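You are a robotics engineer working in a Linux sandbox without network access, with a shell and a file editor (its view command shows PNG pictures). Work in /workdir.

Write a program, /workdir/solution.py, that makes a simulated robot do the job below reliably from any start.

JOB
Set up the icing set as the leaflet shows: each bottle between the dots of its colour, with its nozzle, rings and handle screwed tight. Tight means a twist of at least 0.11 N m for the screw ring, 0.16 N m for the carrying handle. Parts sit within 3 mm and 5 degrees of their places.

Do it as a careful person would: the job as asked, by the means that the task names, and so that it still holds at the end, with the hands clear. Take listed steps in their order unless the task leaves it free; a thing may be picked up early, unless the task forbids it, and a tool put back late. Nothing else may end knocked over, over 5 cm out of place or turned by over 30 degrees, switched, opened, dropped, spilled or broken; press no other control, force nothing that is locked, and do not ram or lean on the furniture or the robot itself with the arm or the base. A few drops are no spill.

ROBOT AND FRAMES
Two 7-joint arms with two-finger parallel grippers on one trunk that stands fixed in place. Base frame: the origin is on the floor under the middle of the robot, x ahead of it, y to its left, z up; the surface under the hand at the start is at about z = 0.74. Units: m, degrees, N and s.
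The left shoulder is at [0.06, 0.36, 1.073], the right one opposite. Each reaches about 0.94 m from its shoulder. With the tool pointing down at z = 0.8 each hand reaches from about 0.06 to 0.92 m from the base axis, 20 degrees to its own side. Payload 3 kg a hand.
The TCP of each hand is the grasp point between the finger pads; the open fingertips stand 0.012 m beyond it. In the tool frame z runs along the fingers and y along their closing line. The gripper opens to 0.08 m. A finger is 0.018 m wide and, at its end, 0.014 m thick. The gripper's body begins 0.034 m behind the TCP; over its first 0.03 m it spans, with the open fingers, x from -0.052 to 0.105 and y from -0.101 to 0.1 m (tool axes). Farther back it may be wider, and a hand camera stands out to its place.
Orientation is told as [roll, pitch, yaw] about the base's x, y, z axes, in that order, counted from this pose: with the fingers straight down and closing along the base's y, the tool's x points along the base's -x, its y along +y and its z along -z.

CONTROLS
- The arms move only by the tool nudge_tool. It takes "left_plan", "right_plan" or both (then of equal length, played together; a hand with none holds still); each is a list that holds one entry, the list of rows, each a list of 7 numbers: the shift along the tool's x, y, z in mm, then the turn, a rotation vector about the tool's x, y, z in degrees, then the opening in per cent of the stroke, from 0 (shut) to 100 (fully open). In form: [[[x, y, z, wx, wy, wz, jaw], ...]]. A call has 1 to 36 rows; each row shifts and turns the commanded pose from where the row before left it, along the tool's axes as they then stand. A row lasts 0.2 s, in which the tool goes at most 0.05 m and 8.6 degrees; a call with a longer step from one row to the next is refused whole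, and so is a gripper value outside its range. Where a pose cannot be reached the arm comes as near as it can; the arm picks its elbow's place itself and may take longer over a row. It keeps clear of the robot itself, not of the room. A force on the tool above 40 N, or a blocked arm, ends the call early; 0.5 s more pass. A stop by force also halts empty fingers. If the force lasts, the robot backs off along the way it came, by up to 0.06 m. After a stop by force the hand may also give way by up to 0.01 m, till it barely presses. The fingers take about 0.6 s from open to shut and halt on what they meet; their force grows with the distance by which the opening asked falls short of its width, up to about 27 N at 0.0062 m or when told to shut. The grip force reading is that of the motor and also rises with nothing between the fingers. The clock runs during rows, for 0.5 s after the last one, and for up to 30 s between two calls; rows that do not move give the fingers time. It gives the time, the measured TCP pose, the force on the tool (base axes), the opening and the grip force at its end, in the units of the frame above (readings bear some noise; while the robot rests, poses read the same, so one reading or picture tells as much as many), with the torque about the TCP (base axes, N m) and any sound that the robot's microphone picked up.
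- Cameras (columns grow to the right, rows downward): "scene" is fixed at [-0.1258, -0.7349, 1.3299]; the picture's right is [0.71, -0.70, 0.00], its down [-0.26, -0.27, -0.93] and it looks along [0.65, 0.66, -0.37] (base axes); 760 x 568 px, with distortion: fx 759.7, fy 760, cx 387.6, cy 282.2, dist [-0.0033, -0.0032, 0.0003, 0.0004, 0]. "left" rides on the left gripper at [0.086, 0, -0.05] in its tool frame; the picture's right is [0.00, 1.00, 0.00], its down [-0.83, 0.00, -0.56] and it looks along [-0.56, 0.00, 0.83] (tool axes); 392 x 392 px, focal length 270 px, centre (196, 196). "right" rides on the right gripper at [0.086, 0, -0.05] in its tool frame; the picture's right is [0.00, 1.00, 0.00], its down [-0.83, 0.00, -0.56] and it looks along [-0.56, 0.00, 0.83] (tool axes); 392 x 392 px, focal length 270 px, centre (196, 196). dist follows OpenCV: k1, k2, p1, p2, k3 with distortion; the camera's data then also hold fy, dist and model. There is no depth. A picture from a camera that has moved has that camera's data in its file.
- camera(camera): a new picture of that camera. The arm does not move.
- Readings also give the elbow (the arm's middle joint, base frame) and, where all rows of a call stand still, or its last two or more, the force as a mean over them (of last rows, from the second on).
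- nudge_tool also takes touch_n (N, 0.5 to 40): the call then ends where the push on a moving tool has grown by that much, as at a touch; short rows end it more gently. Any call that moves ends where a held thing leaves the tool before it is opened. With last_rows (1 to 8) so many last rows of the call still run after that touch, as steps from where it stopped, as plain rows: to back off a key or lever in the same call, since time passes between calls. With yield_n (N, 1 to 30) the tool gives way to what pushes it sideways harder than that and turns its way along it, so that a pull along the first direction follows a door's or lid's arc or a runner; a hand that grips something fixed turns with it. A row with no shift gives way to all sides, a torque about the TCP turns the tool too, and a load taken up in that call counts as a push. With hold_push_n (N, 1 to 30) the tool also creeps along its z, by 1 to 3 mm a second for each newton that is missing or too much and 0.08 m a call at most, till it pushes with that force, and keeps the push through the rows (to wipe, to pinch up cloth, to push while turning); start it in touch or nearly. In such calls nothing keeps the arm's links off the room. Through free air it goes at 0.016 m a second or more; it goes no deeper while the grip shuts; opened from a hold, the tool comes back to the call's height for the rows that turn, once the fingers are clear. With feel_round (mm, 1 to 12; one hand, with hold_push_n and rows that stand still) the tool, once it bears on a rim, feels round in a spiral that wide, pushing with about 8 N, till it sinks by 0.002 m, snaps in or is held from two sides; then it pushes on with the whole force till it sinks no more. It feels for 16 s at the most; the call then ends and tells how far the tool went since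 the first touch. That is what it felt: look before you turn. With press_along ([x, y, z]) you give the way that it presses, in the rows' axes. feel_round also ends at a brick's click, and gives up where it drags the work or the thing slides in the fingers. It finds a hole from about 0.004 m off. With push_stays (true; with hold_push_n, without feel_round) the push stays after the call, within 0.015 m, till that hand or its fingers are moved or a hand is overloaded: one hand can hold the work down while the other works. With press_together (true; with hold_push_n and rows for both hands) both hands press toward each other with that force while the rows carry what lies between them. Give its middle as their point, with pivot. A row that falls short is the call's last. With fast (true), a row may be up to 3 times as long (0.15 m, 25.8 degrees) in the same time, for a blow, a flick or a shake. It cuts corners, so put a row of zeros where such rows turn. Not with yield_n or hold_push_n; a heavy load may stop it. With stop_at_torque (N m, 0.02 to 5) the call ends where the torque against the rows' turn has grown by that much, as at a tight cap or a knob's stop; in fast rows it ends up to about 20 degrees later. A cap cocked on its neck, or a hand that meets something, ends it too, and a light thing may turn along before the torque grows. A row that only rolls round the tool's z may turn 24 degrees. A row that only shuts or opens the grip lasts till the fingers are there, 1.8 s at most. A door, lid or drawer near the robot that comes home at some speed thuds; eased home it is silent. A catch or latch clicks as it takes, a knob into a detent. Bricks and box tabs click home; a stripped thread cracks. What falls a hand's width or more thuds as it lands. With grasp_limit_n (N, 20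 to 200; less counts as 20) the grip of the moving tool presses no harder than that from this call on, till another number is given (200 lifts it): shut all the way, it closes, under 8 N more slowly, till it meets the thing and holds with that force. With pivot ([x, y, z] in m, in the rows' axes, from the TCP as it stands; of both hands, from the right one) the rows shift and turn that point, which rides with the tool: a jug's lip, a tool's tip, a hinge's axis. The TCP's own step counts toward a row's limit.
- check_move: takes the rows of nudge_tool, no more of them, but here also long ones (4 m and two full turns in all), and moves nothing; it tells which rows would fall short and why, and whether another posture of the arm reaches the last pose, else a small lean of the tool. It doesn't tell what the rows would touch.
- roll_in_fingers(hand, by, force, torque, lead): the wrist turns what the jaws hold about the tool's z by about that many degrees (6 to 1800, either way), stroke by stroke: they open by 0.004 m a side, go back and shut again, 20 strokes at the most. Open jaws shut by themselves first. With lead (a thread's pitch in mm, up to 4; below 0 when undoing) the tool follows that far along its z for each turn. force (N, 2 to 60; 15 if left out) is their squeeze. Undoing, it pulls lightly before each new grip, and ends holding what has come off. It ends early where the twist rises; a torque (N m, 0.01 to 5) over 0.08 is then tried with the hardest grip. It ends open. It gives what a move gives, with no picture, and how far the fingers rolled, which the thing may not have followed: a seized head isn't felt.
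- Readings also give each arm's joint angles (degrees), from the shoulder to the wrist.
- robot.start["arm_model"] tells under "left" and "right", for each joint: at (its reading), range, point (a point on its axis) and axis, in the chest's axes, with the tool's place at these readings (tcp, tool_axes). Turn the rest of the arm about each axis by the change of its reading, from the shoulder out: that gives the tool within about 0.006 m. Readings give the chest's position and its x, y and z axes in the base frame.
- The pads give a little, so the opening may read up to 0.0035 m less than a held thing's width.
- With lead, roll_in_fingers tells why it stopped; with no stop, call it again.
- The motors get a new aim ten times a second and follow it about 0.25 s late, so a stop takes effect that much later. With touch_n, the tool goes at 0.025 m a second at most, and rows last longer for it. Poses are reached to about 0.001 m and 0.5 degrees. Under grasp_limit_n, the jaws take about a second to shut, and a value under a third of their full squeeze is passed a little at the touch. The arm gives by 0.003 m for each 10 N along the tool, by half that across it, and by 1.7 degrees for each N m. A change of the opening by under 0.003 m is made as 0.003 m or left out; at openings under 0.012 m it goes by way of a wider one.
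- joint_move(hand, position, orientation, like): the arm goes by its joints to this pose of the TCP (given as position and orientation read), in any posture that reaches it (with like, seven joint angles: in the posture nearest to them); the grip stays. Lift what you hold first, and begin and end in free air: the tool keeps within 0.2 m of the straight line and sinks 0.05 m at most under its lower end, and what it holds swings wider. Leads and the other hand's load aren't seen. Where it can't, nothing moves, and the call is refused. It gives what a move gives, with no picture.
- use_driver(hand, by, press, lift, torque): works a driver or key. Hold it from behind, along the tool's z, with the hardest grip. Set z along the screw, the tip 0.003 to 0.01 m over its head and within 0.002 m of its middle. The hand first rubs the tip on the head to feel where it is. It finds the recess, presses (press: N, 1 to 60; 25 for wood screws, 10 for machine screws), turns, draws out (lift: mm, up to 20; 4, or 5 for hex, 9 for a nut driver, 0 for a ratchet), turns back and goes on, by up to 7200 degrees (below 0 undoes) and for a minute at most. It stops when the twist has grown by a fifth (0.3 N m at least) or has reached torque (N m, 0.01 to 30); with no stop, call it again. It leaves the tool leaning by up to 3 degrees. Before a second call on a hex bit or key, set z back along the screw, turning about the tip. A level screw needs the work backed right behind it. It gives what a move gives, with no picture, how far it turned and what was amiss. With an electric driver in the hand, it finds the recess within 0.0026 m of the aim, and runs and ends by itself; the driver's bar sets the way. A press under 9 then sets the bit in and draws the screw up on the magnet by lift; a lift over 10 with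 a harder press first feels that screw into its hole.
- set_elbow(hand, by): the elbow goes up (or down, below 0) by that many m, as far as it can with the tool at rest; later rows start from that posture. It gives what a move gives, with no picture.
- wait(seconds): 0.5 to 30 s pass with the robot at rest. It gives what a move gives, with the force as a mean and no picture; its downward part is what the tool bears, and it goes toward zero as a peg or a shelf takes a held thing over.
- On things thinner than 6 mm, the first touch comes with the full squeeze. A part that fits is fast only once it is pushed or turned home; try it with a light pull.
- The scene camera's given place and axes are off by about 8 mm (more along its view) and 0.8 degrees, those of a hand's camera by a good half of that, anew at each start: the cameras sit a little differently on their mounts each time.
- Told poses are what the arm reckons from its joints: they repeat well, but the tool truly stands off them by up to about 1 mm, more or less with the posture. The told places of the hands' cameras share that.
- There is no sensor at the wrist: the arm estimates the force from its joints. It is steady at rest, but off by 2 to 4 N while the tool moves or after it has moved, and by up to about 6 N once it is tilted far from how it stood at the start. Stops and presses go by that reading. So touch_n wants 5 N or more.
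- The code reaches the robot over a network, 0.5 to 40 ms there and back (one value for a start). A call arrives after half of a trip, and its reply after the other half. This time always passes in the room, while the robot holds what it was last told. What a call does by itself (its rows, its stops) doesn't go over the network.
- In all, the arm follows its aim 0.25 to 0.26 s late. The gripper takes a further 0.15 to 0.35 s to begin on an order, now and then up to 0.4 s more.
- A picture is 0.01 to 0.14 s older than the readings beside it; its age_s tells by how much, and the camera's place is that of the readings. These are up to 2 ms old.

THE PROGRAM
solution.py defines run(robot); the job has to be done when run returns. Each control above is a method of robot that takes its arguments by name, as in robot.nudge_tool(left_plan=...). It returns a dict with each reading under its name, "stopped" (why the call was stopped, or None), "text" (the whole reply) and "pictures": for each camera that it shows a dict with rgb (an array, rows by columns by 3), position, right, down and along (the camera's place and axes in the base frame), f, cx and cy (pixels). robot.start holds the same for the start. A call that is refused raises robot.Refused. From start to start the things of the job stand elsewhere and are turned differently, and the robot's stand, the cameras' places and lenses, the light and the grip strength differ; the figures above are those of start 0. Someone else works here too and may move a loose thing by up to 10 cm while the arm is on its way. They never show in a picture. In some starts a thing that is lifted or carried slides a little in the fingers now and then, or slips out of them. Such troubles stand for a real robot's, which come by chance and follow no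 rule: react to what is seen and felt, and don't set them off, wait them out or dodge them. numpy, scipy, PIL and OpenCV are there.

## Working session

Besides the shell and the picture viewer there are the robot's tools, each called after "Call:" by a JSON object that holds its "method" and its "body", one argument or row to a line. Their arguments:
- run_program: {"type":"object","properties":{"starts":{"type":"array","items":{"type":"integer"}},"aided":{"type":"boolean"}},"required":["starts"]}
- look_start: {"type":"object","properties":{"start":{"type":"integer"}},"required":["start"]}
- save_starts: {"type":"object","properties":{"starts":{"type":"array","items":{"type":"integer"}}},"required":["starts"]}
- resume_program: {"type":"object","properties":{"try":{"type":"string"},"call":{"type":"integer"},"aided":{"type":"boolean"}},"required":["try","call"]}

Start 0 reads:
time: 0.0
left_position: [0.5656, 0.3655, 1.0798]
left_orientation: [0.0, 0.0, 0.0]
left_wrist_force: [0.0, 0.0, 0.0]
left_ft_torque: [0.0, 0.0, 0.0]
left_opening: 0.08
left_grasp_force: 0.1
left_joint angles: [-0.7, -7.5, 0.0, 126.0, 0.0, 61.5, -0.6]
left_elbow: [0.101, 0.36, 1.3969]
right_position: [0.6111, -0.1568, 1.0419]
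right_orientation: [0.0, 0.0, 0.0]
right_wrist_force: [0.0, 0.0, 0.0]
right_ft_torque: [0.0, 0.0, 0.0]
right_opening: 0.08
right_grasp_force: 0.0
right_joint angles: [15.2, 8.3, 5.3, 112.4, -0.9, 59.4, 20.9]
right_elbow: [0.18, -0.3191, 1.3739]
chest position: [-0.0001, -0.0001, 1.073]
chest axes: [[1.0, -0.0002, 0.0], [0.0002, 1.0, 0.0], [0.0, 0.0, 1.0]]
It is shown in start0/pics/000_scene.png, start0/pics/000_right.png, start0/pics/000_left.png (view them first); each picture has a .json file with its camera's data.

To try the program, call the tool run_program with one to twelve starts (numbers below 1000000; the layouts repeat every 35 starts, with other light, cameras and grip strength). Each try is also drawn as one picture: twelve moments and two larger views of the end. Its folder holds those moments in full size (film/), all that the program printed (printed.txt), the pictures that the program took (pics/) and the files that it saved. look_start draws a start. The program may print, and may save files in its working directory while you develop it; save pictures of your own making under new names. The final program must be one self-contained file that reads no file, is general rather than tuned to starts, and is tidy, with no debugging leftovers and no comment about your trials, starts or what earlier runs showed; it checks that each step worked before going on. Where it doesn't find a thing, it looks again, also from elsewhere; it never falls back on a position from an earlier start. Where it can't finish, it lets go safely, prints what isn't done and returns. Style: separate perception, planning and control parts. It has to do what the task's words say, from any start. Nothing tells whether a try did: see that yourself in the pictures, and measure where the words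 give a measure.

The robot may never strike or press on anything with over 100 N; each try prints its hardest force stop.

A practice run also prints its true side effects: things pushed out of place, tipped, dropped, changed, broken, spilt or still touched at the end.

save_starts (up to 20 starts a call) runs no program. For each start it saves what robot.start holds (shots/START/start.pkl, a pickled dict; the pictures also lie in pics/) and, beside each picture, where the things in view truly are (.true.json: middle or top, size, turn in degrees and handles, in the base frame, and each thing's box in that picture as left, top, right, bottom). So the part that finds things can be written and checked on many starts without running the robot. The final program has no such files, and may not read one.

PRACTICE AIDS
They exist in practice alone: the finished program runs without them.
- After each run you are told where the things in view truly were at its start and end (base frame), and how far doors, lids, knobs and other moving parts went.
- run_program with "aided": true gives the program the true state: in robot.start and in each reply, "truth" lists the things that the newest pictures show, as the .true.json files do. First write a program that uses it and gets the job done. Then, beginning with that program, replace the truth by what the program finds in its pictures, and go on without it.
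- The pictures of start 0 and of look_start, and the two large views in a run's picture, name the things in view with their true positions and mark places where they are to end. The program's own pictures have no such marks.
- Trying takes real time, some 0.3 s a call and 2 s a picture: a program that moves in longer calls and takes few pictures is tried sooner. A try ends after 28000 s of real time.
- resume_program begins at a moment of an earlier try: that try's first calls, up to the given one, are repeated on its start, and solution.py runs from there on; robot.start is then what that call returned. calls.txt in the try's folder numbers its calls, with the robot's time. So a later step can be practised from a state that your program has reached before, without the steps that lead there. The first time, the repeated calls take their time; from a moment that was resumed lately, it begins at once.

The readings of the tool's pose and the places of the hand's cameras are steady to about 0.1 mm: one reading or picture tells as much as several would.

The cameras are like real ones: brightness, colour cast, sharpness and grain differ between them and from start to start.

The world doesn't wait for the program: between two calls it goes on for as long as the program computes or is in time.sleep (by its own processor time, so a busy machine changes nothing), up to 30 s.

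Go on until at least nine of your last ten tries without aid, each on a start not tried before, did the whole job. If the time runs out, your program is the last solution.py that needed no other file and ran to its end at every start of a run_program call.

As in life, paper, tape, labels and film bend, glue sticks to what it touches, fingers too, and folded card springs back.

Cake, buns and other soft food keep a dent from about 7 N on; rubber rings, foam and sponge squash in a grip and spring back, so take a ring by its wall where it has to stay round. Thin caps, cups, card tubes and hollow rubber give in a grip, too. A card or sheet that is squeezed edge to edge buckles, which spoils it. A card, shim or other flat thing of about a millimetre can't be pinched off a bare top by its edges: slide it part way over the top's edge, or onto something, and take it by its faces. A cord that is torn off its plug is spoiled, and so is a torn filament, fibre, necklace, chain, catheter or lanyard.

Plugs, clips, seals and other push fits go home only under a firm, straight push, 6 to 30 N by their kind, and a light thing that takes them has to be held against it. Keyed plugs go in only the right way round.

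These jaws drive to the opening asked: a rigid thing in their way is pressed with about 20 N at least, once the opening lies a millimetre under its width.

```bash
cd /workdir; ls -laR . | head -50; cat start0/pics/*.json; nproc; free -g; python -V; python -c "import cv2, scipy, numpy; print(cv2.__version__, scipy.__version__, numpy.__version__)"
```

```text
.:
total 16
drwxr-xr-x  4 agent agent 4096 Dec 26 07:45 .
drwxr-xr-x 22 root  root  4096 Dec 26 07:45 ..
drwxr-xr-x  2 agent agent 4096 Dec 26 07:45 pics
drwxr-xr-x  3 agent agent 4096 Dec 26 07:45 start0

./pics:
total 8
drwxr-xr-x 2 agent agent 4096 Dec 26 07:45 .
drwxr-xr-x 4 agent agent 4096 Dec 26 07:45 ..

./start0:
total 12
drwxr-xr-x 3 agent agent 4096 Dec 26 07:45 .
drwxr-xr-x 4 agent agent 4096 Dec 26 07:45 ..
drwxr-xr-x 2 agent agent 4096 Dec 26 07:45 pics

./start0/pics:
total 900
drwxr-xr-x 2 agent agent   4096 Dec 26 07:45 .
drwxr-xr-x 3 agent agent   4096 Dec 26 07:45 ..
-rw-r--r-- 1 agent agent    195 Jan  1  1970 000_left.json
-rw-r--r-- 1 agent agent 200644 Jan  1  1970 000_left.png
-rw-r--r-- 1 agent agent    196 Jan  1  1970 000_right.json
-rw-r--r-- 1 agent agent 179267 Jan  1  1970 000_right.png
-rw-r--r-- 1 agent agent    278 Jan  1  1970 000_scene.json
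-rw-r--r-- 1 agent agent 516679 Jan  1  1970 000_scene.png
{"position": [0.4786, 0.3655, 1.1312], "right": [0.0001, 1.0, 0.0008], "down": [0.8272, -0.0005, 0.5618], "along": [0.5618, 0.0006, -0.8272], "f": 269.5, "cx": 196.0, "cy": 196.0, "age_s": 0.092}{"position": [0.5247, -0.1568, 1.0929], "right": [0.0004, 1.0, 0.0004], "down": [0.8274, -0.0006, 0.5617], "along": [0.5617, 0.0001, -0.8274], "f": 269.5, "cx": 196.0, "cy": 196.0, "age_s": 0.098}{"position": [-0.1258, -0.7349, 1.3299], "right": [0.7104, -0.7038, 0.0], "down": [-0.2636, -0.266, -0.9272], "along": [0.6526, 0.6587, -0.3745], "f": 759.7, "cx": 387.6, "cy": 282.2, "fy": 760.0, "dist": [-0.0033, -0.0032, 0.0003, 0.0004, 0], "model": "radial", "age_s": 0.107}2
               total        used        free      shared  buff/cache   available
Mem:               3           0           3           0           0           3
Swap:              0           0           0
Python 3.13.15
4.12.0 1.16.1 2.3.5
```

View /workdir/start0/pics/000_scene.png

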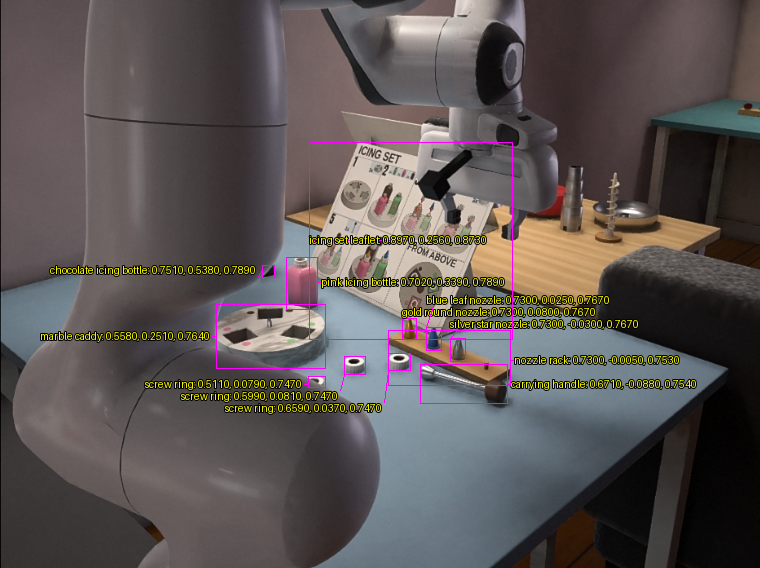

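View /workdir/start0/pics/000_right.png

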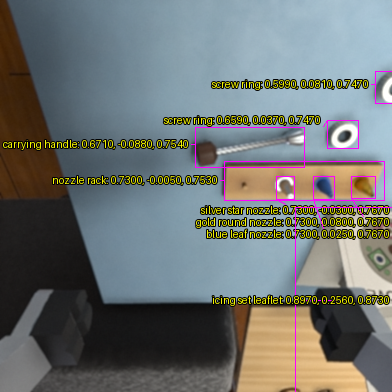

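View /workdir/start0/pics/000_left.png

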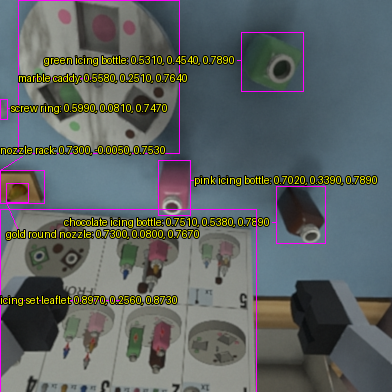

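Call:
{"method": "save_starts", "body": {
  "starts": [0,1,2,3,4,5,6,7,8,9,10,11,12,13,14,15,16,17,18,19]
}}

```text
shots/0: start.pkl, pics/000_scene.true.json, pics/000_right.true.json, pics/000_left.true.json
shots/1: start.pkl, pics/000_scene.true.json, pics/000_right.true.json, pics/000_left.true.json
shots/2: start.pkl, pics/000_scene.true.json, pics/000_right.true.json, pics/000_left.true.json
shots/3: start.pkl, pics/000_scene.true.json, pics/000_right.true.json, pics/000_left.true.json
shots/4: start.pkl, pics/000_scene.true.json, pics/000_right.true.json, pics/000_left.true.json
shots/5: start.pkl, pics/000_scene.true.json, pics/000_right.true.json, pics/000_left.true.json
shots/6: start.pkl, pics/000_scene.true.json, pics/000_right.true.json, pics/000_left.true.json
shots/7: start.pkl, pics/000_scene.true.json, pics/000_right.true.json, pics/000_left.true.json
shots/8: start.pkl, pics/000_scene.true.json, pics/000_right.true.json, pics/000_left.true.json
shots/9: start.pkl, pics/000_scene.true.json, pics/000_right.true.json, pics/000_left.true.json
shots/10: start.pkl, pics/000_scene.true.json, pics/000_right.true.json, pics/000_left.true.json
shots/11: start.pkl, pics/000_scene.true.json, pics/000_right.true.json, pics/000_left.true.json
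shots/12: start.pkl, pics/000_scene.true.json, pics/000_right.true.json, pics/000_left.true.json
shots/13: start.pkl, pics/000_scene.true.json, pics/000_right.true.json, pics/000_left.true.json
shots/14: start.pkl, pics/000_scene.true.json, pics/000_right.true.json, pics/000_left.true.json
shots/15: start.pkl, pics/000_scene.true.json, pics/000_right.true.json, pics/000_left.true.json
shots/16: start.pkl, pics/000_scene.true.json, pics/000_right.true.json, pics/000_left.true.json
shots/17: start.pkl, pics/000_scene.true.json, pics/000_right.true.json, pics/000_left.true.json
shots/18: start.pkl, pics/000_scene.true.json, pics/000_right.true.json, pics/000_left.true.json
shots/19: start.pkl, pics/000_scene.true.json, pics/000_right.true.json, pics/000_left.true.json
```

Call:
{"method": "look_start", "body": {
  "start": 1
}}

```text
time: 0.0
left_position: [0.5289, 0.2478, 1.1137]
left_orientation: [0.0, 0.0, 0.0]
left_wrist_force: [0.0, 0.0, 0.0]
left_ft_torque: [0.0, 0.0, 0.0]
left_opening: 0.0801
left_grasp_force: 0.1
left_joint angles: [7.7, -13.1, 5.4, 126.8, 1.3, 66.3, 12.4]
left_elbow: [0.067, 0.3511, 1.3989]
right_position: [0.5841, -0.2509, 1.0779]
right_orientation: [0.0, 0.0, 0.0]
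right_wrist_force: [0.0, 0.0, 0.0]
right_ft_torque: [0.0, 0.0, 0.0]
right_opening: 0.0801
right_grasp_force: 0.0
right_joint angles: [7.0, -2.3, 4.7, 120.3, 0.2, 62.0, 11.6]
right_elbow: [0.1281, -0.3449, 1.3918]
chest position: [-0.0001, 0.0, 1.0729]
chest axes: [[1.0, -0.0002, 0.0], [0.0002, 1.0, 0.0], [0.0, 0.0, 1.0]]
pictures: runs/002_start1/pics/000_scene.png, runs/002_start1/pics/000_right.png, runs/002_start1/pics/000_left.png
```

Call:
{"method": "save_starts", "body": {
  "starts": [20,21,22,23,24,25,26,27,28,29,30,31,32,33,34]
}}

```text
shots/20: start.pkl, pics/000_scene.true.json, pics/000_right.true.json, pics/000_left.true.json
shots/21: start.pkl, pics/000_scene.true.json, pics/000_right.true.json, pics/000_left.true.json
shots/22: start.pkl, pics/000_scene.true.json, pics/000_right.true.json, pics/000_left.true.json
shots/23: start.pkl, pics/000_scene.true.json, pics/000_right.true.json, pics/000_left.true.json
shots/24: start.pkl, pics/000_scene.true.json, pics/000_right.true.json, pics/000_left.true.json
shots/25: start.pkl, pics/000_scene.true.json, pics/000_right.true.json, pics/000_left.true.json
shots/26: start.pkl, pics/000_scene.true.json, pics/000_right.true.json, pics/000_left.true.json
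shots/27: start.pkl, pics/000_scene.true.json, pics/000_right.true.json, pics/000_left.true.json
shots/28: start.pkl, pics/000_scene.true.json, pics/000_right.true.json, pics/000_left.true.json
shots/29: start.pkl, pics/000_scene.true.json, pics/000_right.true.json, pics/000_left.true.json
shots/30: start.pkl, pics/000_scene.true.json, pics/000_right.true.json, pics/000_left.true.json
shots/31: start.pkl, pics/000_scene.true.json, pics/000_right.true.json, pics/000_left.true.json
shots/32: start.pkl, pics/000_scene.true.json, pics/000_right.true.json, pics/000_left.true.json
shots/33: start.pkl, pics/000_scene.true.json, pics/000_right.true.json, pics/000_left.true.json
shots/34: start.pkl, pics/000_scene.true.json, pics/000_right.true.json, pics/000_left.true.json
```

```bash
cd /workdir; cat shots/0/pics/000_scene.true.json; echo; cat shots/0/pics/000_left.true.json; echo; python -c "
import pickle
d=pickle.load(open('shots/0/start.pkl','rb'))
for k,v in d.items():
    if k=='pictures':
        for c,p in v.items(): print(c,{a:(b if a!='rgb' else b.shape) for a,b in p.items()})
    else: print(k,repr(v))
"
```

```text
{"time_s": 0.0, "things": [{"name": "marble caddy", "centre": [0.558, 0.251, 0.764], "size": [0.19, 0.187, 0.049], "yaw": -98.0, "tilt": 0, "foot_top_z": [0.74, 0.789], "box": [216, 304, 325, 368]}, {"name": "chocolate icing bottle", "centre": [0.751, 0.538, 0.789], "size": [0.044, 0.044, 0.098], "yaw": 71.0, "tilt": 0, "foot_top_z": [0.74, 0.838], "box": [262, 265, 274, 277]}, {"name": "silver star nozzle", "centre": [0.73, -0.03, 0.767], "size": [0.024, 0.024, 0.041], "yaw": -90.0, "tilt": 0, "foot_top_z": [0.747, 0.788], "box": [450, 338, 465, 361]}, {"name": "pink icing bottle", "centre": [0.702, 0.339, 0.789], "size": [0.044, 0.044, 0.098], "yaw":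 -92.0, "tilt": 0, "foot_top_z": [0.74, 0.838], "box": [286, 257, 317, 309]}, {"name": "gold round nozzle", "centre": [0.73, 0.08, 0.767], "size": [0.024, 0.024, 0.041], "yaw": -90.0, "tilt": 0, "foot_top_z": [0.747, 0.788], "box": [402, 318, 416, 339]}, {"name": "green icing bottle", "centre": [0.531, 0.454, 0.789], "size": [0.044, 0.044, 0.098], "yaw": 160.0, "tilt": 0, "foot_top_z": [0.74, 0.838]}, {"name": "blue leaf nozzle", "centre": [0.73, 0.025, 0.767], "size": [0.024, 0.024, 0.041], "yaw": -90.0, "tilt": 0, "foot_top_z": [0.747, 0.788], "box": [426, 327, 441, 350]}, {"name": "screw ring", "centre": [0.599, 0.081, 0.747], "size": [0.034, 0.032, 0.014], "yaw": 47.0, "tilt": 0, "foot_top_z": [0.74, 0.754], "box": [344, 356, 365, 374]}, {"name": "screw ring", "centre": [0.511, 0.079, 0.747], "size": [0.034, 0.032, 0.014], "yaw": -75.0, "tilt": 0, "foot_top_z": [0.74, 0.754], "box": [308, 376, 325, 387]}, {"name": "screw ring", "centre": [0.659, 0.037, 0.747], "size": [0.034, 0.032, 0.014], "yaw": -73.0, "tilt": 0, "foot_top_z": [0.74, 0.754], "box": [388, 353, 410, 370]}, {"name": "carrying handle", "centre": [0.671, -0.088, 0.754], "size": [0.032, 0.032, 0.14], "yaw": 8.0, "tilt": 87, "foot_top_z": [0.729, 0.778], "box": [420, 364, 507, 403]}, {"name": "nozzle rack", "centre": [0.73, -0.005, 0.753], "size": [0.22, 0.056, 0.026], "yaw": -90.0, "tilt": 0, "foot_top_z": [0.74, 0.766], "box": [388, 330, 510, 385]}, {"name": "icing set leaflet", "centre": [0.897, 0.256, 0.873], "size": [0.42, 0.193, 0.265], "yaw": -96.0, "tilt": 0, "foot_top_z": [0.74, 1.005], "box": [309, 142, 512, 339]}]}
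{"time_s": 0.0, "things": [{"name": "marble caddy", "centre": [0.558, 0.251, 0.764], "size": [0.19, 0.187, 0.049], "yaw": -98.0, "tilt": 0, "foot_top_z": [0.74, 0.789], "box": [18, 0, 179, 153]}, {"name": "chocolate icing bottle", "centre": [0.751, 0.538, 0.789], "size": [0.044, 0.044, 0.098], "yaw": 71.0, "tilt": 0, "foot_top_z": [0.74, 0.838], "box": [276, 186, 325, 243]}, {"name": "silver star nozzle", "centre": [0.73, -0.03, 0.767], "size": [0.024, 0.024, 0.041], "yaw": -90.0, "tilt": 0, "foot_top_z": [0.747, 0.788]}, {"name": "pink icing bottle", "centre": [0.702, 0.339, 0.789], "size": [0.044, 0.044, 0.098], "yaw": -92.0, "tilt": 0, "foot_top_z": [0.74, 0.838], "box": [158, 160, 190, 215]}, {"name": "gold round nozzle", "centre": [0.73, 0.08, 0.767], "size": [0.024, 0.024, 0.041], "yaw": -90.0, "tilt": 0, "foot_top_z": [0.747, 0.788], "box": [6, 183, 28, 202]}, {"name": "green icing bottle", "centre": [0.531, 0.454, 0.789], "size": [0.044, 0.044, 0.098], "yaw": 160.0, "tilt": 0, "foot_top_z": [0.74, 0.838], "box": [241, 32, 303, 91]}, {"name": "blue leaf nozzle", "centre": [0.73, 0.025, 0.767], "size": [0.024, 0.024, 0.041], "yaw": -90.0, "tilt": 0, "foot_top_z": [0.747, 0.788]}, {"name": "screw ring", "centre": [0.599, 0.081, 0.747], "size": [0.034, 0.032, 0.014], "yaw": 47.0, "tilt": 0, "foot_top_z": [0.74, 0.754], "box": [0, 99, 7, 119]}, {"name": "screw ring", "centre": [0.511, 0.079, 0.747], "size": [0.034, 0.032, 0.014], "yaw": -75.0, "tilt": 0, "foot_top_z": [0.74, 0.754]}, {"name": "screw ring", "centre": [0.659, 0.037, 0.747], "size": [0.034, 0.032, 0.014], "yaw": -73.0, "tilt": 0, "foot_top_z": [0.74, 0.754]}, {"name": "carrying handle", "centre": [0.671, -0.088, 0.754], "size": [0.032, 0.032, 0.14], "yaw": 8.0, "tilt": 87, "foot_top_z": [0.729, 0.778]},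 {"name": "nozzle rack", "centre": [0.73, -0.005, 0.753], "size": [0.22, 0.056, 0.026], "yaw": -90.0, "tilt": 0, "foot_top_z": [0.74, 0.766], "box": [0, 170, 44, 203]}, {"name": "icing set leaflet", "centre": [0.897, 0.256, 0.873], "size": [0.42, 0.193, 0.265], "yaw": -96.0, "tilt": 0, "foot_top_z": [0.74, 1.005], "box": [0, 209, 256, 392]}]}
stopped None
text 'time: 0.0\nleft_position: [0.5656, 0.3655, 1.0798]\nleft_orientation: [0.0, 0.0, 0.0]\nleft_wrist_force: [0.0, 0.0, 0.0]\nleft_ft_torque: [0.0, 0.0, 0.0]\nleft_opening: 0.08\nleft_grasp_force: 0.1\nleft_joint angles: [-0.7, -7.5, 0.0, 126.0, 0.0, 61.5, -0.6]\nleft_elbow: [0.101, 0.36, 1.3969]\nright_position: [0.6111, -0.1568, 1.0419]\nright_orientation: [0.0, 0.0, 0.0]\nright_wrist_force: [0.0, 0.0, 0.0]\nright_ft_torque: [0.0, 0.0, 0.0]\nright_opening: 0.08\nright_grasp_force: 0.0\nright_joint angles: [15.2, 8.3, 5.3, 112.4, -0.9, 59.4, 20.9]\nright_elbow: [0.18, -0.3191, 1.3739]\nchest position: [-0.0001, -0.0001, 1.073]\nchest axes: [[1.0, -0.0002, 0.0], [0.0002, 1.0, 0.0], [0.0, 0.0, 1.0]]'
time 0.0
left_position [0.5656, 0.3655, 1.0798]
left_orientation [0.0, 0.0, 0.0]
left_wrist_force [0.0, 0.0, 0.0]
left_ft_torque [0.0, 0.0, 0.0]
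left_opening 0.08
left_grasp_force 0.1
left_joint angles [-0.7, -7.5, 0.0, 126.0, 0.0, 61.5, -0.6]
left_elbow [0.101, 0.36, 1.3969]
right_position [0.6111, -0.1568, 1.0419]
right_orientation [0.0, 0.0, 0.0]
right_wrist_force [0.0, 0.0, 0.0]
right_ft_torque [0.0, 0.0, 0.0]
right_opening 0.08
right_grasp_force 0.0
right_joint angles [15.2, 8.3, 5.3, 112.4, -0.9, 59.4, 20.9]
right_elbow [0.18, -0.3191, 1.3739]
chest position [-0.0001, -0.0001, 1.073]
chest axes [[1.0, -0.0002, 0.0], [0.0002, 1.0, 0.0], [0.0, 0.0, 1.0]]
scene {'position': array([-0.1258, -0.7349,  1.3299]), 'right': array([ 0.7104, -0.7038,  0.    ]), 'down': array([-0.2636, -0.266 , -0.9272]), 'along': array([ 0.6526,  0.6587, -0.3745]), 'f': 759.7, 'cx': 387.6, 'cy': 282.2, 'fy': 760.0, 'dist': array([-0.0033, -0.0032,  0.0003,  0.0004,  0.    ]), 'model': 'radial', 'age_s': 0.107, 'rgb': (568, 760, 3)}
right {'position': array([ 0.5247, -0.1568,  1.0929]), 'right': array([4.e-04, 1.e+00, 4.e-04]), 'down': array([ 8.274e-01, -6.000e-04,  5.617e-01]), 'along': array([ 5.617e-01,  1.000e-04, -8.274e-01]), 'f': 269.5, 'cx': 196.0, 'cy': 196.0, 'age_s': 0.098, 'rgb': (392, 392, 3)}
left {'position': array([0.4786, 0.3655, 1.1312]), 'right': array([1.e-04, 1.e+00, 8.e-04]), 'down': array([ 8.272e-01, -5.000e-04,  5.618e-01]), 'along': array([ 5.618e-01,  6.000e-04, -8.272e-01]), 'f': 269.5, 'cx': 196.0, 'cy': 196.0, 'age_s': 0.092, 'rgb': (392, 392, 3)}
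arm_model {'left': {'at': [-0.67, -7.5, 0.05, 125.96, 0.0, 61.53, -0.63], 'range': [[-164.0, 164.0], [-99.0, 99.0], [-164.0, 164.0], [6.0, 174.0], [-164.0, 164.0], [-33.0, 179.0], [-209.0, 119.0]], 'point': [[0.06, 0.36, 0.0], [0.06, 0.36, 0.0], [0.0188, 0.3595, 0.3133], [0.1005, 0.3604, 0.3241], [0.4774, 0.3645, 0.2136], [0.4774, 0.3645, 0.2136], [0.5654, 0.3655, 0.1066]], 'axis': [[0.0, 0.0, -1.0], [-0.0117, 0.9999, 0.0], [0.1305, 0.0015, -0.9914], [-0.0109, 0.9999, 0.0001], [-0.8791, -0.0096, 0.4766], [-0.0109, 0.9999, 0.0001], [0.0, -0.0001, 1.0]], 'slides': [False, False, False, False, False, False, False], 'tcp': [0.5654, 0.3655, 0.0066], 'tool_axes': [[-1.0, 0.0001, 0.0], [0.0001, 1.0, 0.0001], [0.0, 0.0001, -1.0]]}, 'right': {'at': [15.22, 8.29, 5.26, 112.42, -0.86, 59.35, 20.88], 'range': [[-164.0, 164.0], [-99.0, 99.0], [-164.0, 164.0], [6.0, 174.0], [-164.0, 164.0], [-33.0, 179.0], [-209.0, 119.0]], 'point': [[0.06, -0.36, 0.0], [0.06, -0.36, 0.0], [0.1039, -0.348, 0.3127], [0.1804, -0.3194, 0.3009], [0.5288, -0.1879, 0.1759], [0.5288, -0.1879, 0.1759], [0.6109, -0.1565, 0.0689]], 'axis': [[0.0, 0.0, 1.0], [-0.2625, 0.9649, 0.0], [0.1391, 0.0378, 0.9896], [-0.349, 0.937, 0.0132], [0.8036, 0.3065, -0.5102], [-0.3562, 0.9344, 0.0003], [-0.0005, 0.0001, -1.0]], 'slides': [False, False, False, False, False, False, False], 'tcp': [0.6109, -0.1565, -0.0311], 'tool_axes': [[-1.0, 0.0003, 0.0005], [0.0003, 1.0, 0.0001], [-0.0005, 0.0001, -1.0]]}}
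```

View /workdir/runs/002_start1/pics/000_scene.png

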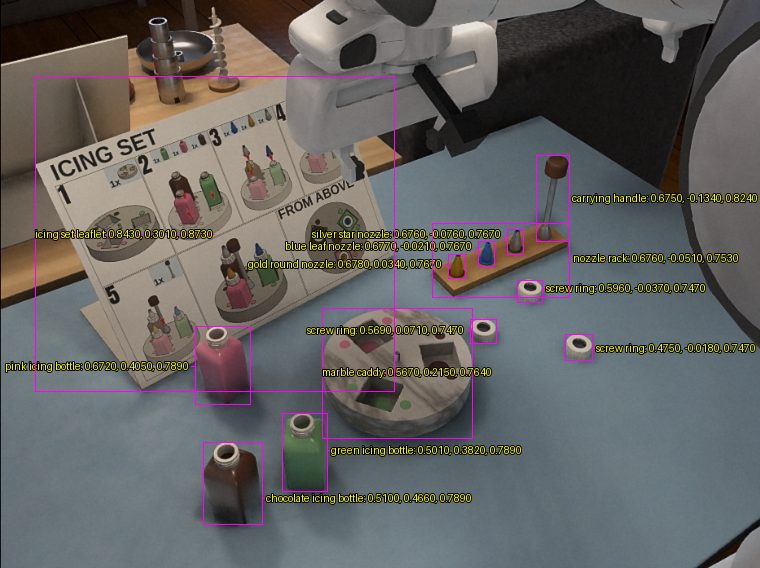

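```bash
cd /workdir; python -c "
import json,pickle,numpy as np
for s in range(35):
    t=json.load(open(f'shots/{s}/pics/000_scene.true.json'))['things']
    d=pickle.load(open(f'shots/{s}/start.pkl','rb'))
    print('---',s,d['left_position'],d['right_position'],d['pictures']['scene']['position'])
    out=[]
    for x in sorted(t,key=lambda x:x['name']):
        n=x['name'].replace(' icing bottle','').replace(' nozzle','').replace('screw ','').replace('carrying ','').replace('icing set ','')
        out.append(f\"{n}({x['centre'][0]:.3f},{x['centre'][1]:.3f},{x['centre'][2]:.3f};{x['yaw']:.0f}{',T%d'%x['tilt'] if x['tilt'] else ''})\")
    print(' '.join(out))
"; python -c "
import json,collections
c=collections.Counter()
for s in range(35):
    for x in json.load(open(f'/workdir/shots/{s}/pics/000_scene.true.json'))['things']:
        c[(x['name'],tuple(x['size']),tuple(x['foot_top_z']),tuple(k for k in x if k!='box'))]+=1
for k,v in sorted(c.items()): print(k[:3],v)
"
```

```text
--- 0 [0.5656, 0.3655, 1.0798] [0.6111, -0.1568, 1.0419] [-0.1258 -0.7349  1.3299]
blue leaf(0.730,0.025,0.767;-90) handle(0.671,-0.088,0.754;8,T87) chocolate(0.751,0.538,0.789;71) gold round(0.730,0.080,0.767;-90) green(0.531,0.454,0.789;160) leaflet(0.897,0.256,0.873;-96) marble caddy(0.558,0.251,0.764;-98) nozzle rack(0.730,-0.005,0.753;-90) pink(0.702,0.339,0.789;-92) ring(0.599,0.081,0.747;47) ring(0.511,0.079,0.747;-75) ring(0.659,0.037,0.747;-73) silver star(0.730,-0.030,0.767;-90)
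--- 1 [0.5289, 0.2478, 1.1137] [0.5841, -0.2509, 1.0779] [0.0361 0.5861 1.4871]
blue leaf(0.677,-0.021,0.767;-91) handle(0.675,-0.134,0.824;-91) chocolate(0.510,0.466,0.789;-53) gold round(0.678,0.034,0.767;-91) green(0.501,0.382,0.789;-125) leaflet(0.843,0.301,0.873;-83) marble caddy(0.567,0.215,0.764;95) nozzle rack(0.676,-0.051,0.753;-91) pink(0.672,0.405,0.789;-69) ring(0.569,0.071,0.747;-71) ring(0.475,-0.018,0.747;-88) ring(0.596,-0.037,0.747;-70) silver star(0.676,-0.076,0.767;-91)
--- 2 [0.5093, 0.1553, 1.0079] [0.4599, -0.3165, 1.0685] [ 0.3473 -0.1175  1.7073]
blue leaf(0.662,-0.148,0.767;-88) handle(0.665,-0.261,0.824;-88) chocolate(0.630,0.328,0.789;-57) gold round(0.660,-0.093,0.767;-88) green(0.487,0.198,0.789;-158) leaflet(0.832,0.143,0.873;-85) marble caddy(0.598,0.048,0.764;-91) nozzle rack(0.663,-0.178,0.753;-88) pink(0.655,0.240,0.789;-74) ring(0.462,-0.115,0.747;-156) ring(0.524,-0.090,0.747;-62) ring(0.566,-0.261,0.747;-85) silver star(0.664,-0.203,0.767;-88)
--- 3 [0.4885, 0.1718, 1.0811] [0.6172, -0.2804, 1.0235] [0.133  0.0695 2.0959]
blue leaf(0.698,-0.115,0.767;-94) handle(0.711,-0.232,0.762;-85,T81) chocolate(0.698,0.423,0.789;-66) gold round(0.701,-0.061,0.767;-94) green(0.451,0.266,0.789;-124) leaflet(0.844,0.256,0.873;-91) marble caddy(0.620,0.167,0.764;2) nozzle rack(0.696,-0.145,0.753;-94) pink(0.696,0.347,0.789;-100) ring(0.576,0.018,0.747;-66) ring(0.585,-0.067,0.747;-121) ring(0.552,-0.159,0.747;-118) silver star(0.694,-0.170,0.767;-94)
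--- 4 [0.5805, 0.2551, 1.0054] [0.4769, -0.2347, 1.0668] [ 0.0973 -0.5433  1.2329]
blue leaf(0.781,-0.071,0.767;-94) handle(0.777,-0.169,0.759;52,T90) chocolate(0.536,0.376,0.789;-153) gold round(0.785,-0.016,0.767;-94) green(0.510,0.282,0.789;-114) leaflet(0.876,0.245,0.873;-93) marble caddy(0.609,0.094,0.764;-94) pink(0.636,0.272,0.789;26) ring(0.530,-0.116,0.747;-10) ring(0.641,-0.153,0.747;155) ring(0.696,-0.141,0.747;-94) silver star(0.777,-0.126,0.767;-94)
--- 5 [0.587, 0.1903, 1.0378] [0.5078, -0.2953, 1.0383] [ 0.1797 -0.6206  1.1047]
blue leaf(0.783,-0.136,0.767;-89) handle(0.785,-0.249,0.824;-89) chocolate(0.740,0.383,0.789;122) gold round(0.782,-0.081,0.767;-89) green(0.624,0.282,0.789;48) leaflet(0.939,0.161,0.873;-93) marble caddy(0.627,0.105,0.764;108) nozzle rack(0.784,-0.166,0.753;-89) pink(0.749,0.300,0.789;-118) ring(0.679,-0.082,0.747;-96) ring(0.701,-0.137,0.747;99) ring(0.582,-0.174,0.747;-61) silver star(0.784,-0.191,0.767;-89)
--- 6 [0.6684, 0.182, 1.0791] [0.5638, -0.3599, 1.056] [ 0.0599 -0.7125  1.2796]
blue leaf(0.726,-0.129,0.767;-112) handle(0.683,-0.233,0.824;-112) chocolate(0.617,0.360,0.789;157) gold round(0.747,-0.078,0.767;-112) green(0.476,0.267,0.789;-105) leaflet(0.867,0.288,0.873;-89) marble caddy(0.621,0.107,0.764;101) nozzle rack(0.714,-0.157,0.753;-112) pink(0.659,0.277,0.789;-121) ring(0.471,-0.014,0.747;-79) ring(0.481,-0.118,0.747;74) ring(0.506,-0.238,0.747;-125) silver star(0.705,-0.180,0.767;-112)
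--- 7 [0.6244, 0.2356, 1.0944] [0.5944, -0.3123, 1.0734] [ 0.3261 -0.1397  1.7026]
blue leaf(0.741,-0.132,0.767;-86) handle(0.749,-0.244,0.824;-86) chocolate(0.594,0.416,0.789;30) gold round(0.737,-0.077,0.767;-86) green(0.601,0.247,0.789;64) leaflet(0.915,0.135,0.873;-94) marble caddy(0.648,0.085,0.764;79) nozzle rack(0.743,-0.161,0.753;-86) pink(0.730,0.320,0.789;145) ring(0.541,-0.077,0.747;-115) ring(0.613,-0.109,0.747;-87) ring(0.673,-0.218,0.747;-84) silver star(0.745,-0.186,0.767;-86)
--- 8 [0.5817, 0.1741, 1.0603] [0.4973, -0.2894, 1.0152] [ 0.1347 -0.6456  1.1603]
blue leaf(0.795,-0.079,0.767;-95) handle(0.765,-0.190,0.760;-152,T94) chocolate(0.548,0.453,0.789;-134) gold round(0.799,-0.025,0.767;-95) green(0.547,0.321,0.789;-121) leaflet(0.835,0.319,0.873;-95) marble caddy(0.583,0.109,0.764;3) nozzle rack(0.793,-0.109,0.753;-95) pink(0.641,0.259,0.789;-98) ring(0.503,-0.068,0.747;-57) ring(0.652,-0.037,0.747;-102) ring(0.706,-0.149,0.747;-97) silver star(0.791,-0.134,0.767;-95)
--- 9 [0.4842, 0.1875, 1.0204] [0.5209, -0.2965, 1.0047] [0.314  0.1138 1.7943]
blue leaf(0.732,-0.115,0.767;-88) handle(0.616,-0.336,0.754;44,T87) chocolate(0.545,0.418,0.789;84) gold round(0.730,-0.060,0.767;-88) green(0.631,0.276,0.789;-101) leaflet(0.869,0.241,0.873;-92) marble caddy(0.619,0.102,0.764;-76) nozzle rack(0.733,-0.145,0.753;-88) pink(0.715,0.263,0.789;-62) ring(0.489,-0.065,0.747;-78) ring(0.583,-0.129,0.747;-111) ring(0.632,-0.209,0.747;-113) silver star(0.733,-0.170,0.767;-88)
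--- 10 [0.6223, 0.2602, 1.1162] [0.5449, -0.311, 1.0487] [ 0.3025 -0.1258  1.7443]
blue leaf(0.791,-0.079,0.767;-91) handle(0.790,-0.192,0.824;-91) chocolate(0.647,0.352,0.789;-105) gold round(0.792,-0.024,0.767;-91) green(0.552,0.262,0.789;-58) leaflet(0.953,0.223,0.873;-93) marble caddy(0.722,0.113,0.764;-1) nozzle rack(0.791,-0.109,0.753;-91) pink(0.796,0.317,0.789;106) ring(0.665,-0.044,0.747;-57) ring(0.623,-0.156,0.747;-92) ring(0.727,-0.108,0.747;-85) silver star(0.791,-0.134,0.767;-91)
--- 11 [0.5064, 0.2162, 1.0667] [0.5546, -0.1473, 1.0409] [0.3206 0.2078 1.7706]
blue leaf(0.781,0.010,0.767;-86) handle(0.789,-0.102,0.824;-86) chocolate(0.639,0.557,0.789;-19) gold round(0.777,0.065,0.767;-86) green(0.710,0.393,0.789;-4) marble caddy(0.553,0.191,0.764;-178) nozzle rack(0.783,-0.020,0.753;-86) pink(0.728,0.317,0.789;-172) ring(0.699,0.117,0.747;-79) ring(0.524,-0.024,0.747;174) ring(0.628,-0.108,0.747;-68) silver star(0.785,-0.045,0.767;-86)
--- 12 [0.5126, 0.2959, 1.1127] [0.5532, -0.2097, 1.0355] [0.2496 0.7053 1.6021]
blue leaf(0.680,-0.029,0.767;-101) handle(0.658,-0.139,0.824;-101) chocolate(0.514,0.542,0.789;-103) gold round(0.691,0.025,0.767;-101) green(0.641,0.308,0.789;-108) leaflet(0.836,0.361,0.873;-99) marble caddy(0.501,0.269,0.764;-89) nozzle rack(0.674,-0.058,0.753;-101) pink(0.624,0.475,0.789;172) ring(0.480,0.125,0.747;-121) ring(0.585,0.049,0.747;-177) ring(0.589,-0.027,0.747;171) silver star(0.669,-0.083,0.767;-101)
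--- 13 [0.5612, 0.1861, 1.0599] [0.4922, -0.3079, 1.0371] [ 0.2752 -0.1722  1.7259]
blue leaf(0.758,-0.126,0.767;-88) handle(0.738,-0.259,0.759;-141,T94) chocolate(0.611,0.336,0.789;96) gold round(0.756,-0.071,0.767;-88) green(0.767,0.280,0.789;-73) leaflet(0.942,0.139,0.873;-84) marble caddy(0.539,0.084,0.764;-89) nozzle rack(0.759,-0.156,0.753;-88) pink(0.745,0.174,0.789;-53) ring(0.784,0.005,0.747;-120) ring(0.585,-0.115,0.747;-142) ring(0.671,-0.204,0.747;-89) silver star(0.760,-0.181,0.767;-88)
--- 14 [0.4723, 0.2022, 1.0317] [0.5978, -0.242, 1.0379] [0.3325 0.0294 1.7462]
blue leaf(0.683,-0.072,0.767;-89) handle(0.685,-0.185,0.824;-89) chocolate(0.640,0.421,0.789;-9) gold round(0.681,-0.017,0.767;-89) green(0.671,0.262,0.789;-116) leaflet(0.857,0.129,0.873;-92) marble caddy(0.516,0.118,0.764;2) nozzle rack(0.683,-0.102,0.753;-89) pink(0.678,0.181,0.789;-86) ring(0.520,-0.047,0.747;-133) ring(0.528,-0.155,0.747;-100) ring(0.570,-0.238,0.747;-117) silver star(0.684,-0.127,0.767;-89)
--- 15 [0.511, 0.1946, 1.0212] [0.5162, -0.3548, 1.087] [0.4119 0.5483 1.6152]
blue leaf(0.804,-0.147,0.767;-79) handle(0.826,-0.257,0.824;-79) chocolate(0.690,0.407,0.789;46) gold round(0.793,-0.093,0.767;-79) green(0.656,0.320,0.789;179) marble caddy(0.719,0.113,0.764;2) pink(0.771,0.316,0.789;-93) ring(0.698,-0.045,0.747;0) ring(0.631,-0.079,0.747;-116) ring(0.592,-0.155,0.747;-103) silver star(0.814,-0.201,0.767;-79)
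--- 16 [0.6165, 0.1907, 1.0328] [0.5147, -0.3428, 1.0311] [ 0.4196 -0.22    1.7344]
blue leaf(0.811,-0.158,0.767;-69) handle(0.852,-0.263,0.824;-69) chocolate(0.663,0.365,0.789;-85) gold round(0.791,-0.107,0.767;-69) green(0.768,0.274,0.789;56) leaflet(0.951,0.167,0.873;-87) marble caddy(0.553,0.073,0.764;-113) nozzle rack(0.822,-0.186,0.753;-69) pink(0.769,0.173,0.789;167) ring(0.717,-0.014,0.747;142) ring(0.599,-0.214,0.747;-84) ring(0.698,-0.258,0.747;-68) silver star(0.831,-0.209,0.767;-69)
--- 17 [0.5998, 0.3507, 1.0825] [0.5319, -0.1808, 1.1074] [ 0.4061 -0.0584  1.7524]
blue leaf(0.803,0.042,0.767;-88) handle(0.807,-0.071,0.824;-88) chocolate(0.608,0.497,0.789;23) gold round(0.800,0.097,0.767;-88) green(0.616,0.367,0.789;-75) leaflet(0.970,0.387,0.873;-88) marble caddy(0.649,0.205,0.764;8) pink(0.808,0.356,0.789;174) ring(0.613,0.042,0.747;-88) ring(0.670,0.065,0.747;-83) ring(0.716,-0.052,0.747;-119) silver star(0.805,-0.013,0.767;-88)
--- 18 [0.6646, 0.134, 1.028] [0.5761, -0.3147, 1.0163] [ 0.0486 -0.7113  1.1466]
blue leaf(0.662,-0.137,0.767;-81) handle(0.668,-0.277,0.759;-107,T93) chocolate(0.633,0.459,0.789;17) gold round(0.653,-0.082,0.767;-81) green(0.510,0.264,0.789;99) leaflet(0.861,0.199,0.873;-91) marble caddy(0.614,0.088,0.764;-85) nozzle rack(0.667,-0.166,0.753;-81) pink(0.689,0.275,0.789;-63) ring(0.468,0.024,0.747;-170) ring(0.458,-0.060,0.747;-65) ring(0.595,-0.224,0.747;-80) silver star(0.671,-0.191,0.767;-81)
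--- 19 [0.6015, 0.2653, 1.0687] [0.485, -0.1791, 1.034] [-0.0772  0.0124  1.5045]
blue leaf(0.715,-0.025,0.767;-102) handle(0.692,-0.136,0.824;-102) chocolate(0.654,0.450,0.789;-118) gold round(0.726,0.029,0.767;-102) green(0.511,0.394,0.789;-112) leaflet(0.844,0.390,0.873;-99) marble caddy(0.542,0.218,0.764;7) nozzle rack(0.709,-0.054,0.753;-102) pink(0.639,0.373,0.789;-70) ring(0.446,0.046,0.747;-69) ring(0.498,-0.032,0.747;-158) ring(0.586,-0.090,0.747;79) silver star(0.704,-0.079,0.767;-102)
--- 20 [0.6574, 0.1719, 1.073] [0.4648, -0.219, 1.0628] [0.2414 0.0157 2.1554]
blue leaf(0.825,-0.142,0.767;-75) handle(0.860,-0.276,0.759;-38,T94) chocolate(0.601,0.342,0.789;132) gold round(0.811,-0.088,0.767;-75) green(0.634,0.254,0.789;-80) leaflet(0.954,0.241,0.873;-90) marble caddy(0.703,0.080,0.764;-98) pink(0.735,0.291,0.789;63) ring(0.549,0.026,0.747;-60) ring(0.564,-0.112,0.747;-70) ring(0.704,-0.206,0.747;-162) silver star(0.840,-0.195,0.767;-75)
--- 21 [0.6301, 0.2377, 1.1162] [0.4749, -0.2337, 1.0962] [0.2918 0.5215 1.6119]
blue leaf(0.776,-0.055,0.767;-88) handle(0.781,-0.168,0.824;-88) chocolate(0.640,0.441,0.789;-84) gold round(0.774,-0.001,0.767;-88) green(0.687,0.357,0.789;-75) leaflet(0.934,0.230,0.873;-92) marble caddy(0.640,0.197,0.764;11) pink(0.761,0.401,0.789;-70) ring(0.622,0.027,0.747;-96) ring(0.565,-0.024,0.747;-70) ring(0.579,-0.103,0.747;-157) silver star(0.779,-0.110,0.767;-88)
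--- 22 [0.535, 0.1981, 1.054] [0.6349, -0.2277, 1.0222] [-0.0798  0.0102  1.5036]
blue leaf(0.754,-0.085,0.767;-109) handle(0.717,-0.192,0.824;-109) chocolate(0.696,0.406,0.789;-85) gold round(0.772,-0.033,0.767;-109) green(0.683,0.305,0.789;-30) leaflet(0.857,0.362,0.873;-92) marble caddy(0.471,0.154,0.764;-2) nozzle rack(0.744,-0.113,0.753;-109) pink(0.638,0.225,0.789;-119) ring(0.699,0.108,0.747;-54) ring(0.592,-0.032,0.747;-82) ring(0.579,-0.157,0.747;-75) silver star(0.736,-0.137,0.767;-109)
--- 23 [0.6668, 0.1992, 1.0087] [0.4385, -0.2921, 1.073] [ 0.0313 -0.5256  1.267 ]
blue leaf(0.687,-0.125,0.767;-90) handle(0.686,-0.238,0.824;-90) chocolate(0.666,0.427,0.789;-56) gold round(0.687,-0.070,0.767;-90) green(0.444,0.208,0.789;-54) leaflet(0.875,0.187,0.873;-91) marble caddy(0.609,0.139,0.764;-98) nozzle rack(0.687,-0.155,0.753;-90) pink(0.689,0.309,0.789;-4) ring(0.609,-0.015,0.747;-52) ring(0.506,-0.080,0.747;-98) ring(0.533,-0.151,0.747;140) silver star(0.687,-0.180,0.767;-90)
--- 24 [0.4966, 0.2821, 1.1024] [0.4977, -0.1497, 1.0495] [0.0152 0.6387 1.3604]
blue leaf(0.784,0.009,0.767;-106) handle(0.752,-0.099,0.824;-106) chocolate(0.578,0.485,0.789;-73) gold round(0.799,0.062,0.767;-106) green(0.494,0.366,0.789;-127) leaflet(0.822,0.375,0.873;-85) marble caddy(0.563,0.198,0.764;-79) nozzle rack(0.775,-0.019,0.753;-106) pink(0.642,0.378,0.789;-92) ring(0.602,0.043,0.747;28) ring(0.553,-0.030,0.747;172) ring(0.539,-0.085,0.747;-74) silver star(0.768,-0.043,0.767;-106)
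--- 25 [0.5279, 0.2857, 0.9914] [0.553, -0.2, 1.0041] [0.3672 0.2797 1.8313]
blue leaf(0.797,-0.067,0.767;-118) handle(0.726,-0.175,0.772;29,T92) chocolate(0.745,0.482,0.789;-42) gold round(0.823,-0.019,0.767;-118) green(0.586,0.362,0.789;-170) leaflet(0.903,0.442,0.873;-91) marble caddy(0.627,0.204,0.764;83) nozzle rack(0.783,-0.094,0.753;-118) pink(0.683,0.388,0.789;-71) ring(0.617,0.038,0.747;165) ring(0.552,0.036,0.747;15) ring(0.522,-0.115,0.747;-69) silver star(0.771,-0.116,0.767;-118)
--- 26 [0.5154, 0.1776, 1.0543] [0.5104, -0.231, 1.006] [0.4191 0.6155 1.6376]
blue leaf(0.780,-0.068,0.767;-99) handle(0.752,-0.196,0.760;-79,T94) chocolate(0.629,0.478,0.789;107) gold round(0.789,-0.014,0.767;-99) green(0.553,0.347,0.789;-98) marble caddy(0.725,0.193,0.764;-88) nozzle rack(0.775,-0.098,0.753;-99) pink(0.774,0.395,0.789;-119) ring(0.691,0.015,0.747;-74) ring(0.659,-0.061,0.747;-104) ring(0.689,-0.129,0.747;-99) silver star(0.771,-0.122,0.767;-99)
--- 27 [0.6359, 0.2028, 1.0314] [0.5326, -0.263, 1.0961] [0.26   0.1719 2.1277]
blue leaf(0.817,-0.105,0.767;-70) handle(0.861,-0.195,0.761;-159,T93) chocolate(0.754,0.421,0.789;-123) gold round(0.798,-0.053,0.767;-70) green(0.534,0.277,0.789;-88) leaflet(0.960,0.228,0.873;-97) marble caddy(0.699,0.158,0.764;-81) pink(0.755,0.326,0.789;-79) ring(0.530,0.030,0.747;-115) ring(0.612,-0.102,0.747;-109) ring(0.674,-0.044,0.747;139) silver star(0.835,-0.157,0.767;-70)
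--- 28 [0.3231, 0.5205, 1.05] [0.5498, -0.3756, 1.0152] [0.4116 0.1826 1.8868]
blue leaf(0.836,-0.215,0.767;-89) handle(0.837,-0.328,0.824;-89) chocolate(0.692,0.360,0.789;-107) gold round(0.836,-0.160,0.767;-89) green(0.653,0.226,0.789;-18) marble caddy(0.694,0.017,0.764;179) nozzle rack(0.837,-0.245,0.753;-89) pink(0.753,0.155,0.789;-71) ring(0.707,-0.113,0.747;-94) ring(0.628,-0.159,0.747;-78) ring(0.761,-0.222,0.747;-60) silver star(0.837,-0.270,0.767;-89)
--- 29 [0.6577, 0.2288, 1.0857] [0.5608, -0.3843, 1.0504] [ 0.15   -0.7116  1.4042]
blue leaf(0.700,-0.114,0.767;-99) handle(0.683,-0.226,0.824;-99) chocolate(0.609,0.377,0.789;-109) gold round(0.708,-0.060,0.767;-99) green(0.529,0.274,0.789;-5) leaflet(0.839,0.343,0.873;-92) marble caddy(0.494,0.111,0.764;91) nozzle rack(0.695,-0.144,0.753;-99) pink(0.644,0.303,0.789;175) ring(0.639,0.020,0.747;-86) ring(0.549,-0.100,0.747;-85) ring(0.564,-0.222,0.747;118) silver star(0.691,-0.168,0.767;-99)
--- 30 [0.574, 0.1333, 1.0126] [0.582, -0.3357, 1.0331] [0.1756 0.4094 2.062 ]
blue leaf(0.727,-0.122,0.767;-104) handle(0.700,-0.232,0.824;-104) chocolate(0.681,0.449,0.789;65) gold round(0.740,-0.069,0.767;-104) green(0.577,0.234,0.789;98) leaflet(0.845,0.284,0.873;-88) marble caddy(0.546,0.077,0.764;-95) nozzle rack(0.720,-0.152,0.753;-104) pink(0.685,0.226,0.789;-70) ring(0.525,-0.074,0.747;-70) ring(0.536,-0.143,0.747;-128) ring(0.479,-0.204,0.747;-74) silver star(0.714,-0.176,0.767;-104)
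--- 31 [0.6058, 0.1889, 1.0449] [0.481, -0.2761, 1.01] [0.2813 0.2958 2.0321]
blue leaf(0.782,-0.148,0.767;-92) handle(0.779,-0.261,0.824;-92) chocolate(0.806,0.399,0.789;94) gold round(0.784,-0.093,0.767;-92) green(0.604,0.292,0.789;-98) leaflet(0.963,0.169,0.873;-93) marble caddy(0.684,0.114,0.764;-171) nozzle rack(0.781,-0.178,0.753;-92) pink(0.747,0.320,0.789;-106) ring(0.613,-0.037,0.747;-101) ring(0.680,-0.114,0.747;51) ring(0.585,-0.160,0.747;-69) silver star(0.781,-0.203,0.767;-92)
--- 32 [0.518, 0.2206, 1.0422] [0.6229, -0.3024, 1.0738] [ 0.1119 -0.6086  1.3752]
blue leaf(0.713,-0.082,0.767;-62) handle(0.766,-0.182,0.824;-62) chocolate(0.632,0.407,0.789;-94) gold round(0.687,-0.034,0.767;-62) green(0.590,0.325,0.789;83) leaflet(0.844,0.346,0.873;-97) marble caddy(0.570,0.122,0.764;-177) nozzle rack(0.727,-0.109,0.753;-62) pink(0.671,0.284,0.789;-96) ring(0.427,0.098,0.747;-88) ring(0.499,-0.106,0.747;-105) ring(0.533,-0.012,0.747;-6) silver star(0.739,-0.131,0.767;-62)
--- 33 [0.5884, 0.1292, 1.0627] [0.5237, -0.2651, 1.0349] [0.2471 0.0589 2.0632]
blue leaf(0.788,-0.162,0.767;-115) handle(0.741,-0.265,0.824;-115) chocolate(0.711,0.340,0.789;-47) gold round(0.811,-0.112,0.767;-115) green(0.536,0.301,0.789;-116) leaflet(0.886,0.170,0.873;-90) marble caddy(0.590,0.091,0.764;160) nozzle rack(0.776,-0.189,0.753;-115) pink(0.723,0.259,0.789;146) ring(0.609,-0.066,0.747;-98) ring(0.540,-0.138,0.747;-103) ring(0.623,-0.158,0.747;-112) silver star(0.765,-0.212,0.767;-115)
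--- 34 [0.456, 0.2749, 1.0379] [0.4963, -0.1673, 1.1003] [0.4213 0.1899 1.7716]
blue leaf(0.735,0.090,0.767;-81) handle(0.752,-0.022,0.824;-81) chocolate(0.562,0.498,0.789;-85) gold round(0.727,0.144,0.767;-81) green(0.745,0.276,0.789;-99) marble caddy(0.520,0.224,0.764;179) pink(0.727,0.382,0.789;109) ring(0.640,0.081,0.747;-107) ring(0.542,0.066,0.747;-90) ring(0.656,-0.087,0.747;-79) silver star(0.743,0.035,0.767;-81)
('blue leaf nozzle', (0.024, 0.024, 0.041), (0.747, 0.788)) 35
('carrying handle', (0.032, 0.032, 0.14), (0.729, 0.778)) 2
('carrying handle', (0.032, 0.032, 0.14), (0.733, 0.786)) 1
('carrying handle', (0.032, 0.032, 0.14), (0.733, 0.791)) 1
('carrying handle', (0.032, 0.032, 0.14), (0.734, 0.786)) 1
('carrying handle', (0.032, 0.032, 0.14), (0.735, 0.784)) 1
('carrying handle', (0.032, 0.032, 0.14), (0.735, 0.785)) 1
('carrying handle', (0.032, 0.032, 0.14), (0.736, 0.786)) 1
('carrying handle', (0.032, 0.032, 0.14), (0.739, 0.779)) 1
('carrying handle', (0.032, 0.032, 0.14), (0.741, 0.777)) 1
('carrying handle', (0.032, 0.032, 0.14), (0.753, 0.79)) 1
('carrying handle', (0.032, 0.032, 0.14), (0.754, 0.894)) 24
('chocolate icing bottle', (0.044, 0.044, 0.098), (0.74, 0.838)) 35
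('gold round nozzle', (0.024, 0.024, 0.041), (0.747, 0.788)) 35
('green icing bottle', (0.044, 0.044, 0.098), (0.74, 0.838)) 35
('icing set leaflet', (0.42, 0.193, 0.265), (0.74, 1.005)) 30
('marble caddy', (0.19, 0.187, 0.049), (0.74, 0.789)) 35
('nozzle rack', (0.22, 0.056, 0.026), (0.74, 0.766)) 28
('pink icing bottle', (0.044, 0.044, 0.098), (0.74, 0.838)) 35
('screw ring', (0.034, 0.032, 0.014), (0.74, 0.754)) 104
('screw ring', (0.034, 0.032, 0.014), (0.74, 0.755)) 1
('silver star nozzle', (0.024, 0.024, 0.041), (0.747, 0.788)) 35
```

```bash
cd /workdir; mkdir -p view; cat > mont.py <<'EOF'
import sys,pickle,numpy as np,cv2
def load(s): return pickle.load(open(f'/workdir/shots/{s}/start.pkl','rb'))
def save(n,im): cv2.imwrite(f'/workdir/view/{n}.png',cv2.cvtColor(im,cv2.COLOR_RGB2BGR))
def grid(ims,c):
    h=max(i.shape[0] for i in ims); w=max(i.shape[1] for i in ims)
    r=(len(ims)+c-1)//c
    G=np.zeros((r*h,c*w,3),np.uint8)
    for k,i in enumerate(ims): G[(k//c)*h:(k//c)*h+i.shape[0],(k%c)*w:(k%c)*w+i.shape[1]]=i
    return G
def lab(im,t):
    im=np.ascontiguousarray(im).copy(); cv2.putText(im,str(t),(4,18),0,0.6,(255,255,0),2); return im
EOF
python -c "
from mont import *
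save('a',grid([lab(load(s)['pictures']['scene']['rgb'],s) for s in [2,3,4,5,8,9]],2))
save('b',grid([lab(load(s)['pictures'][c]['rgb'][::-1,::-1],s) for s in [3,4,8,13,25,27] for c in ['left','right']],4))
"
```

```text
(no output)
```

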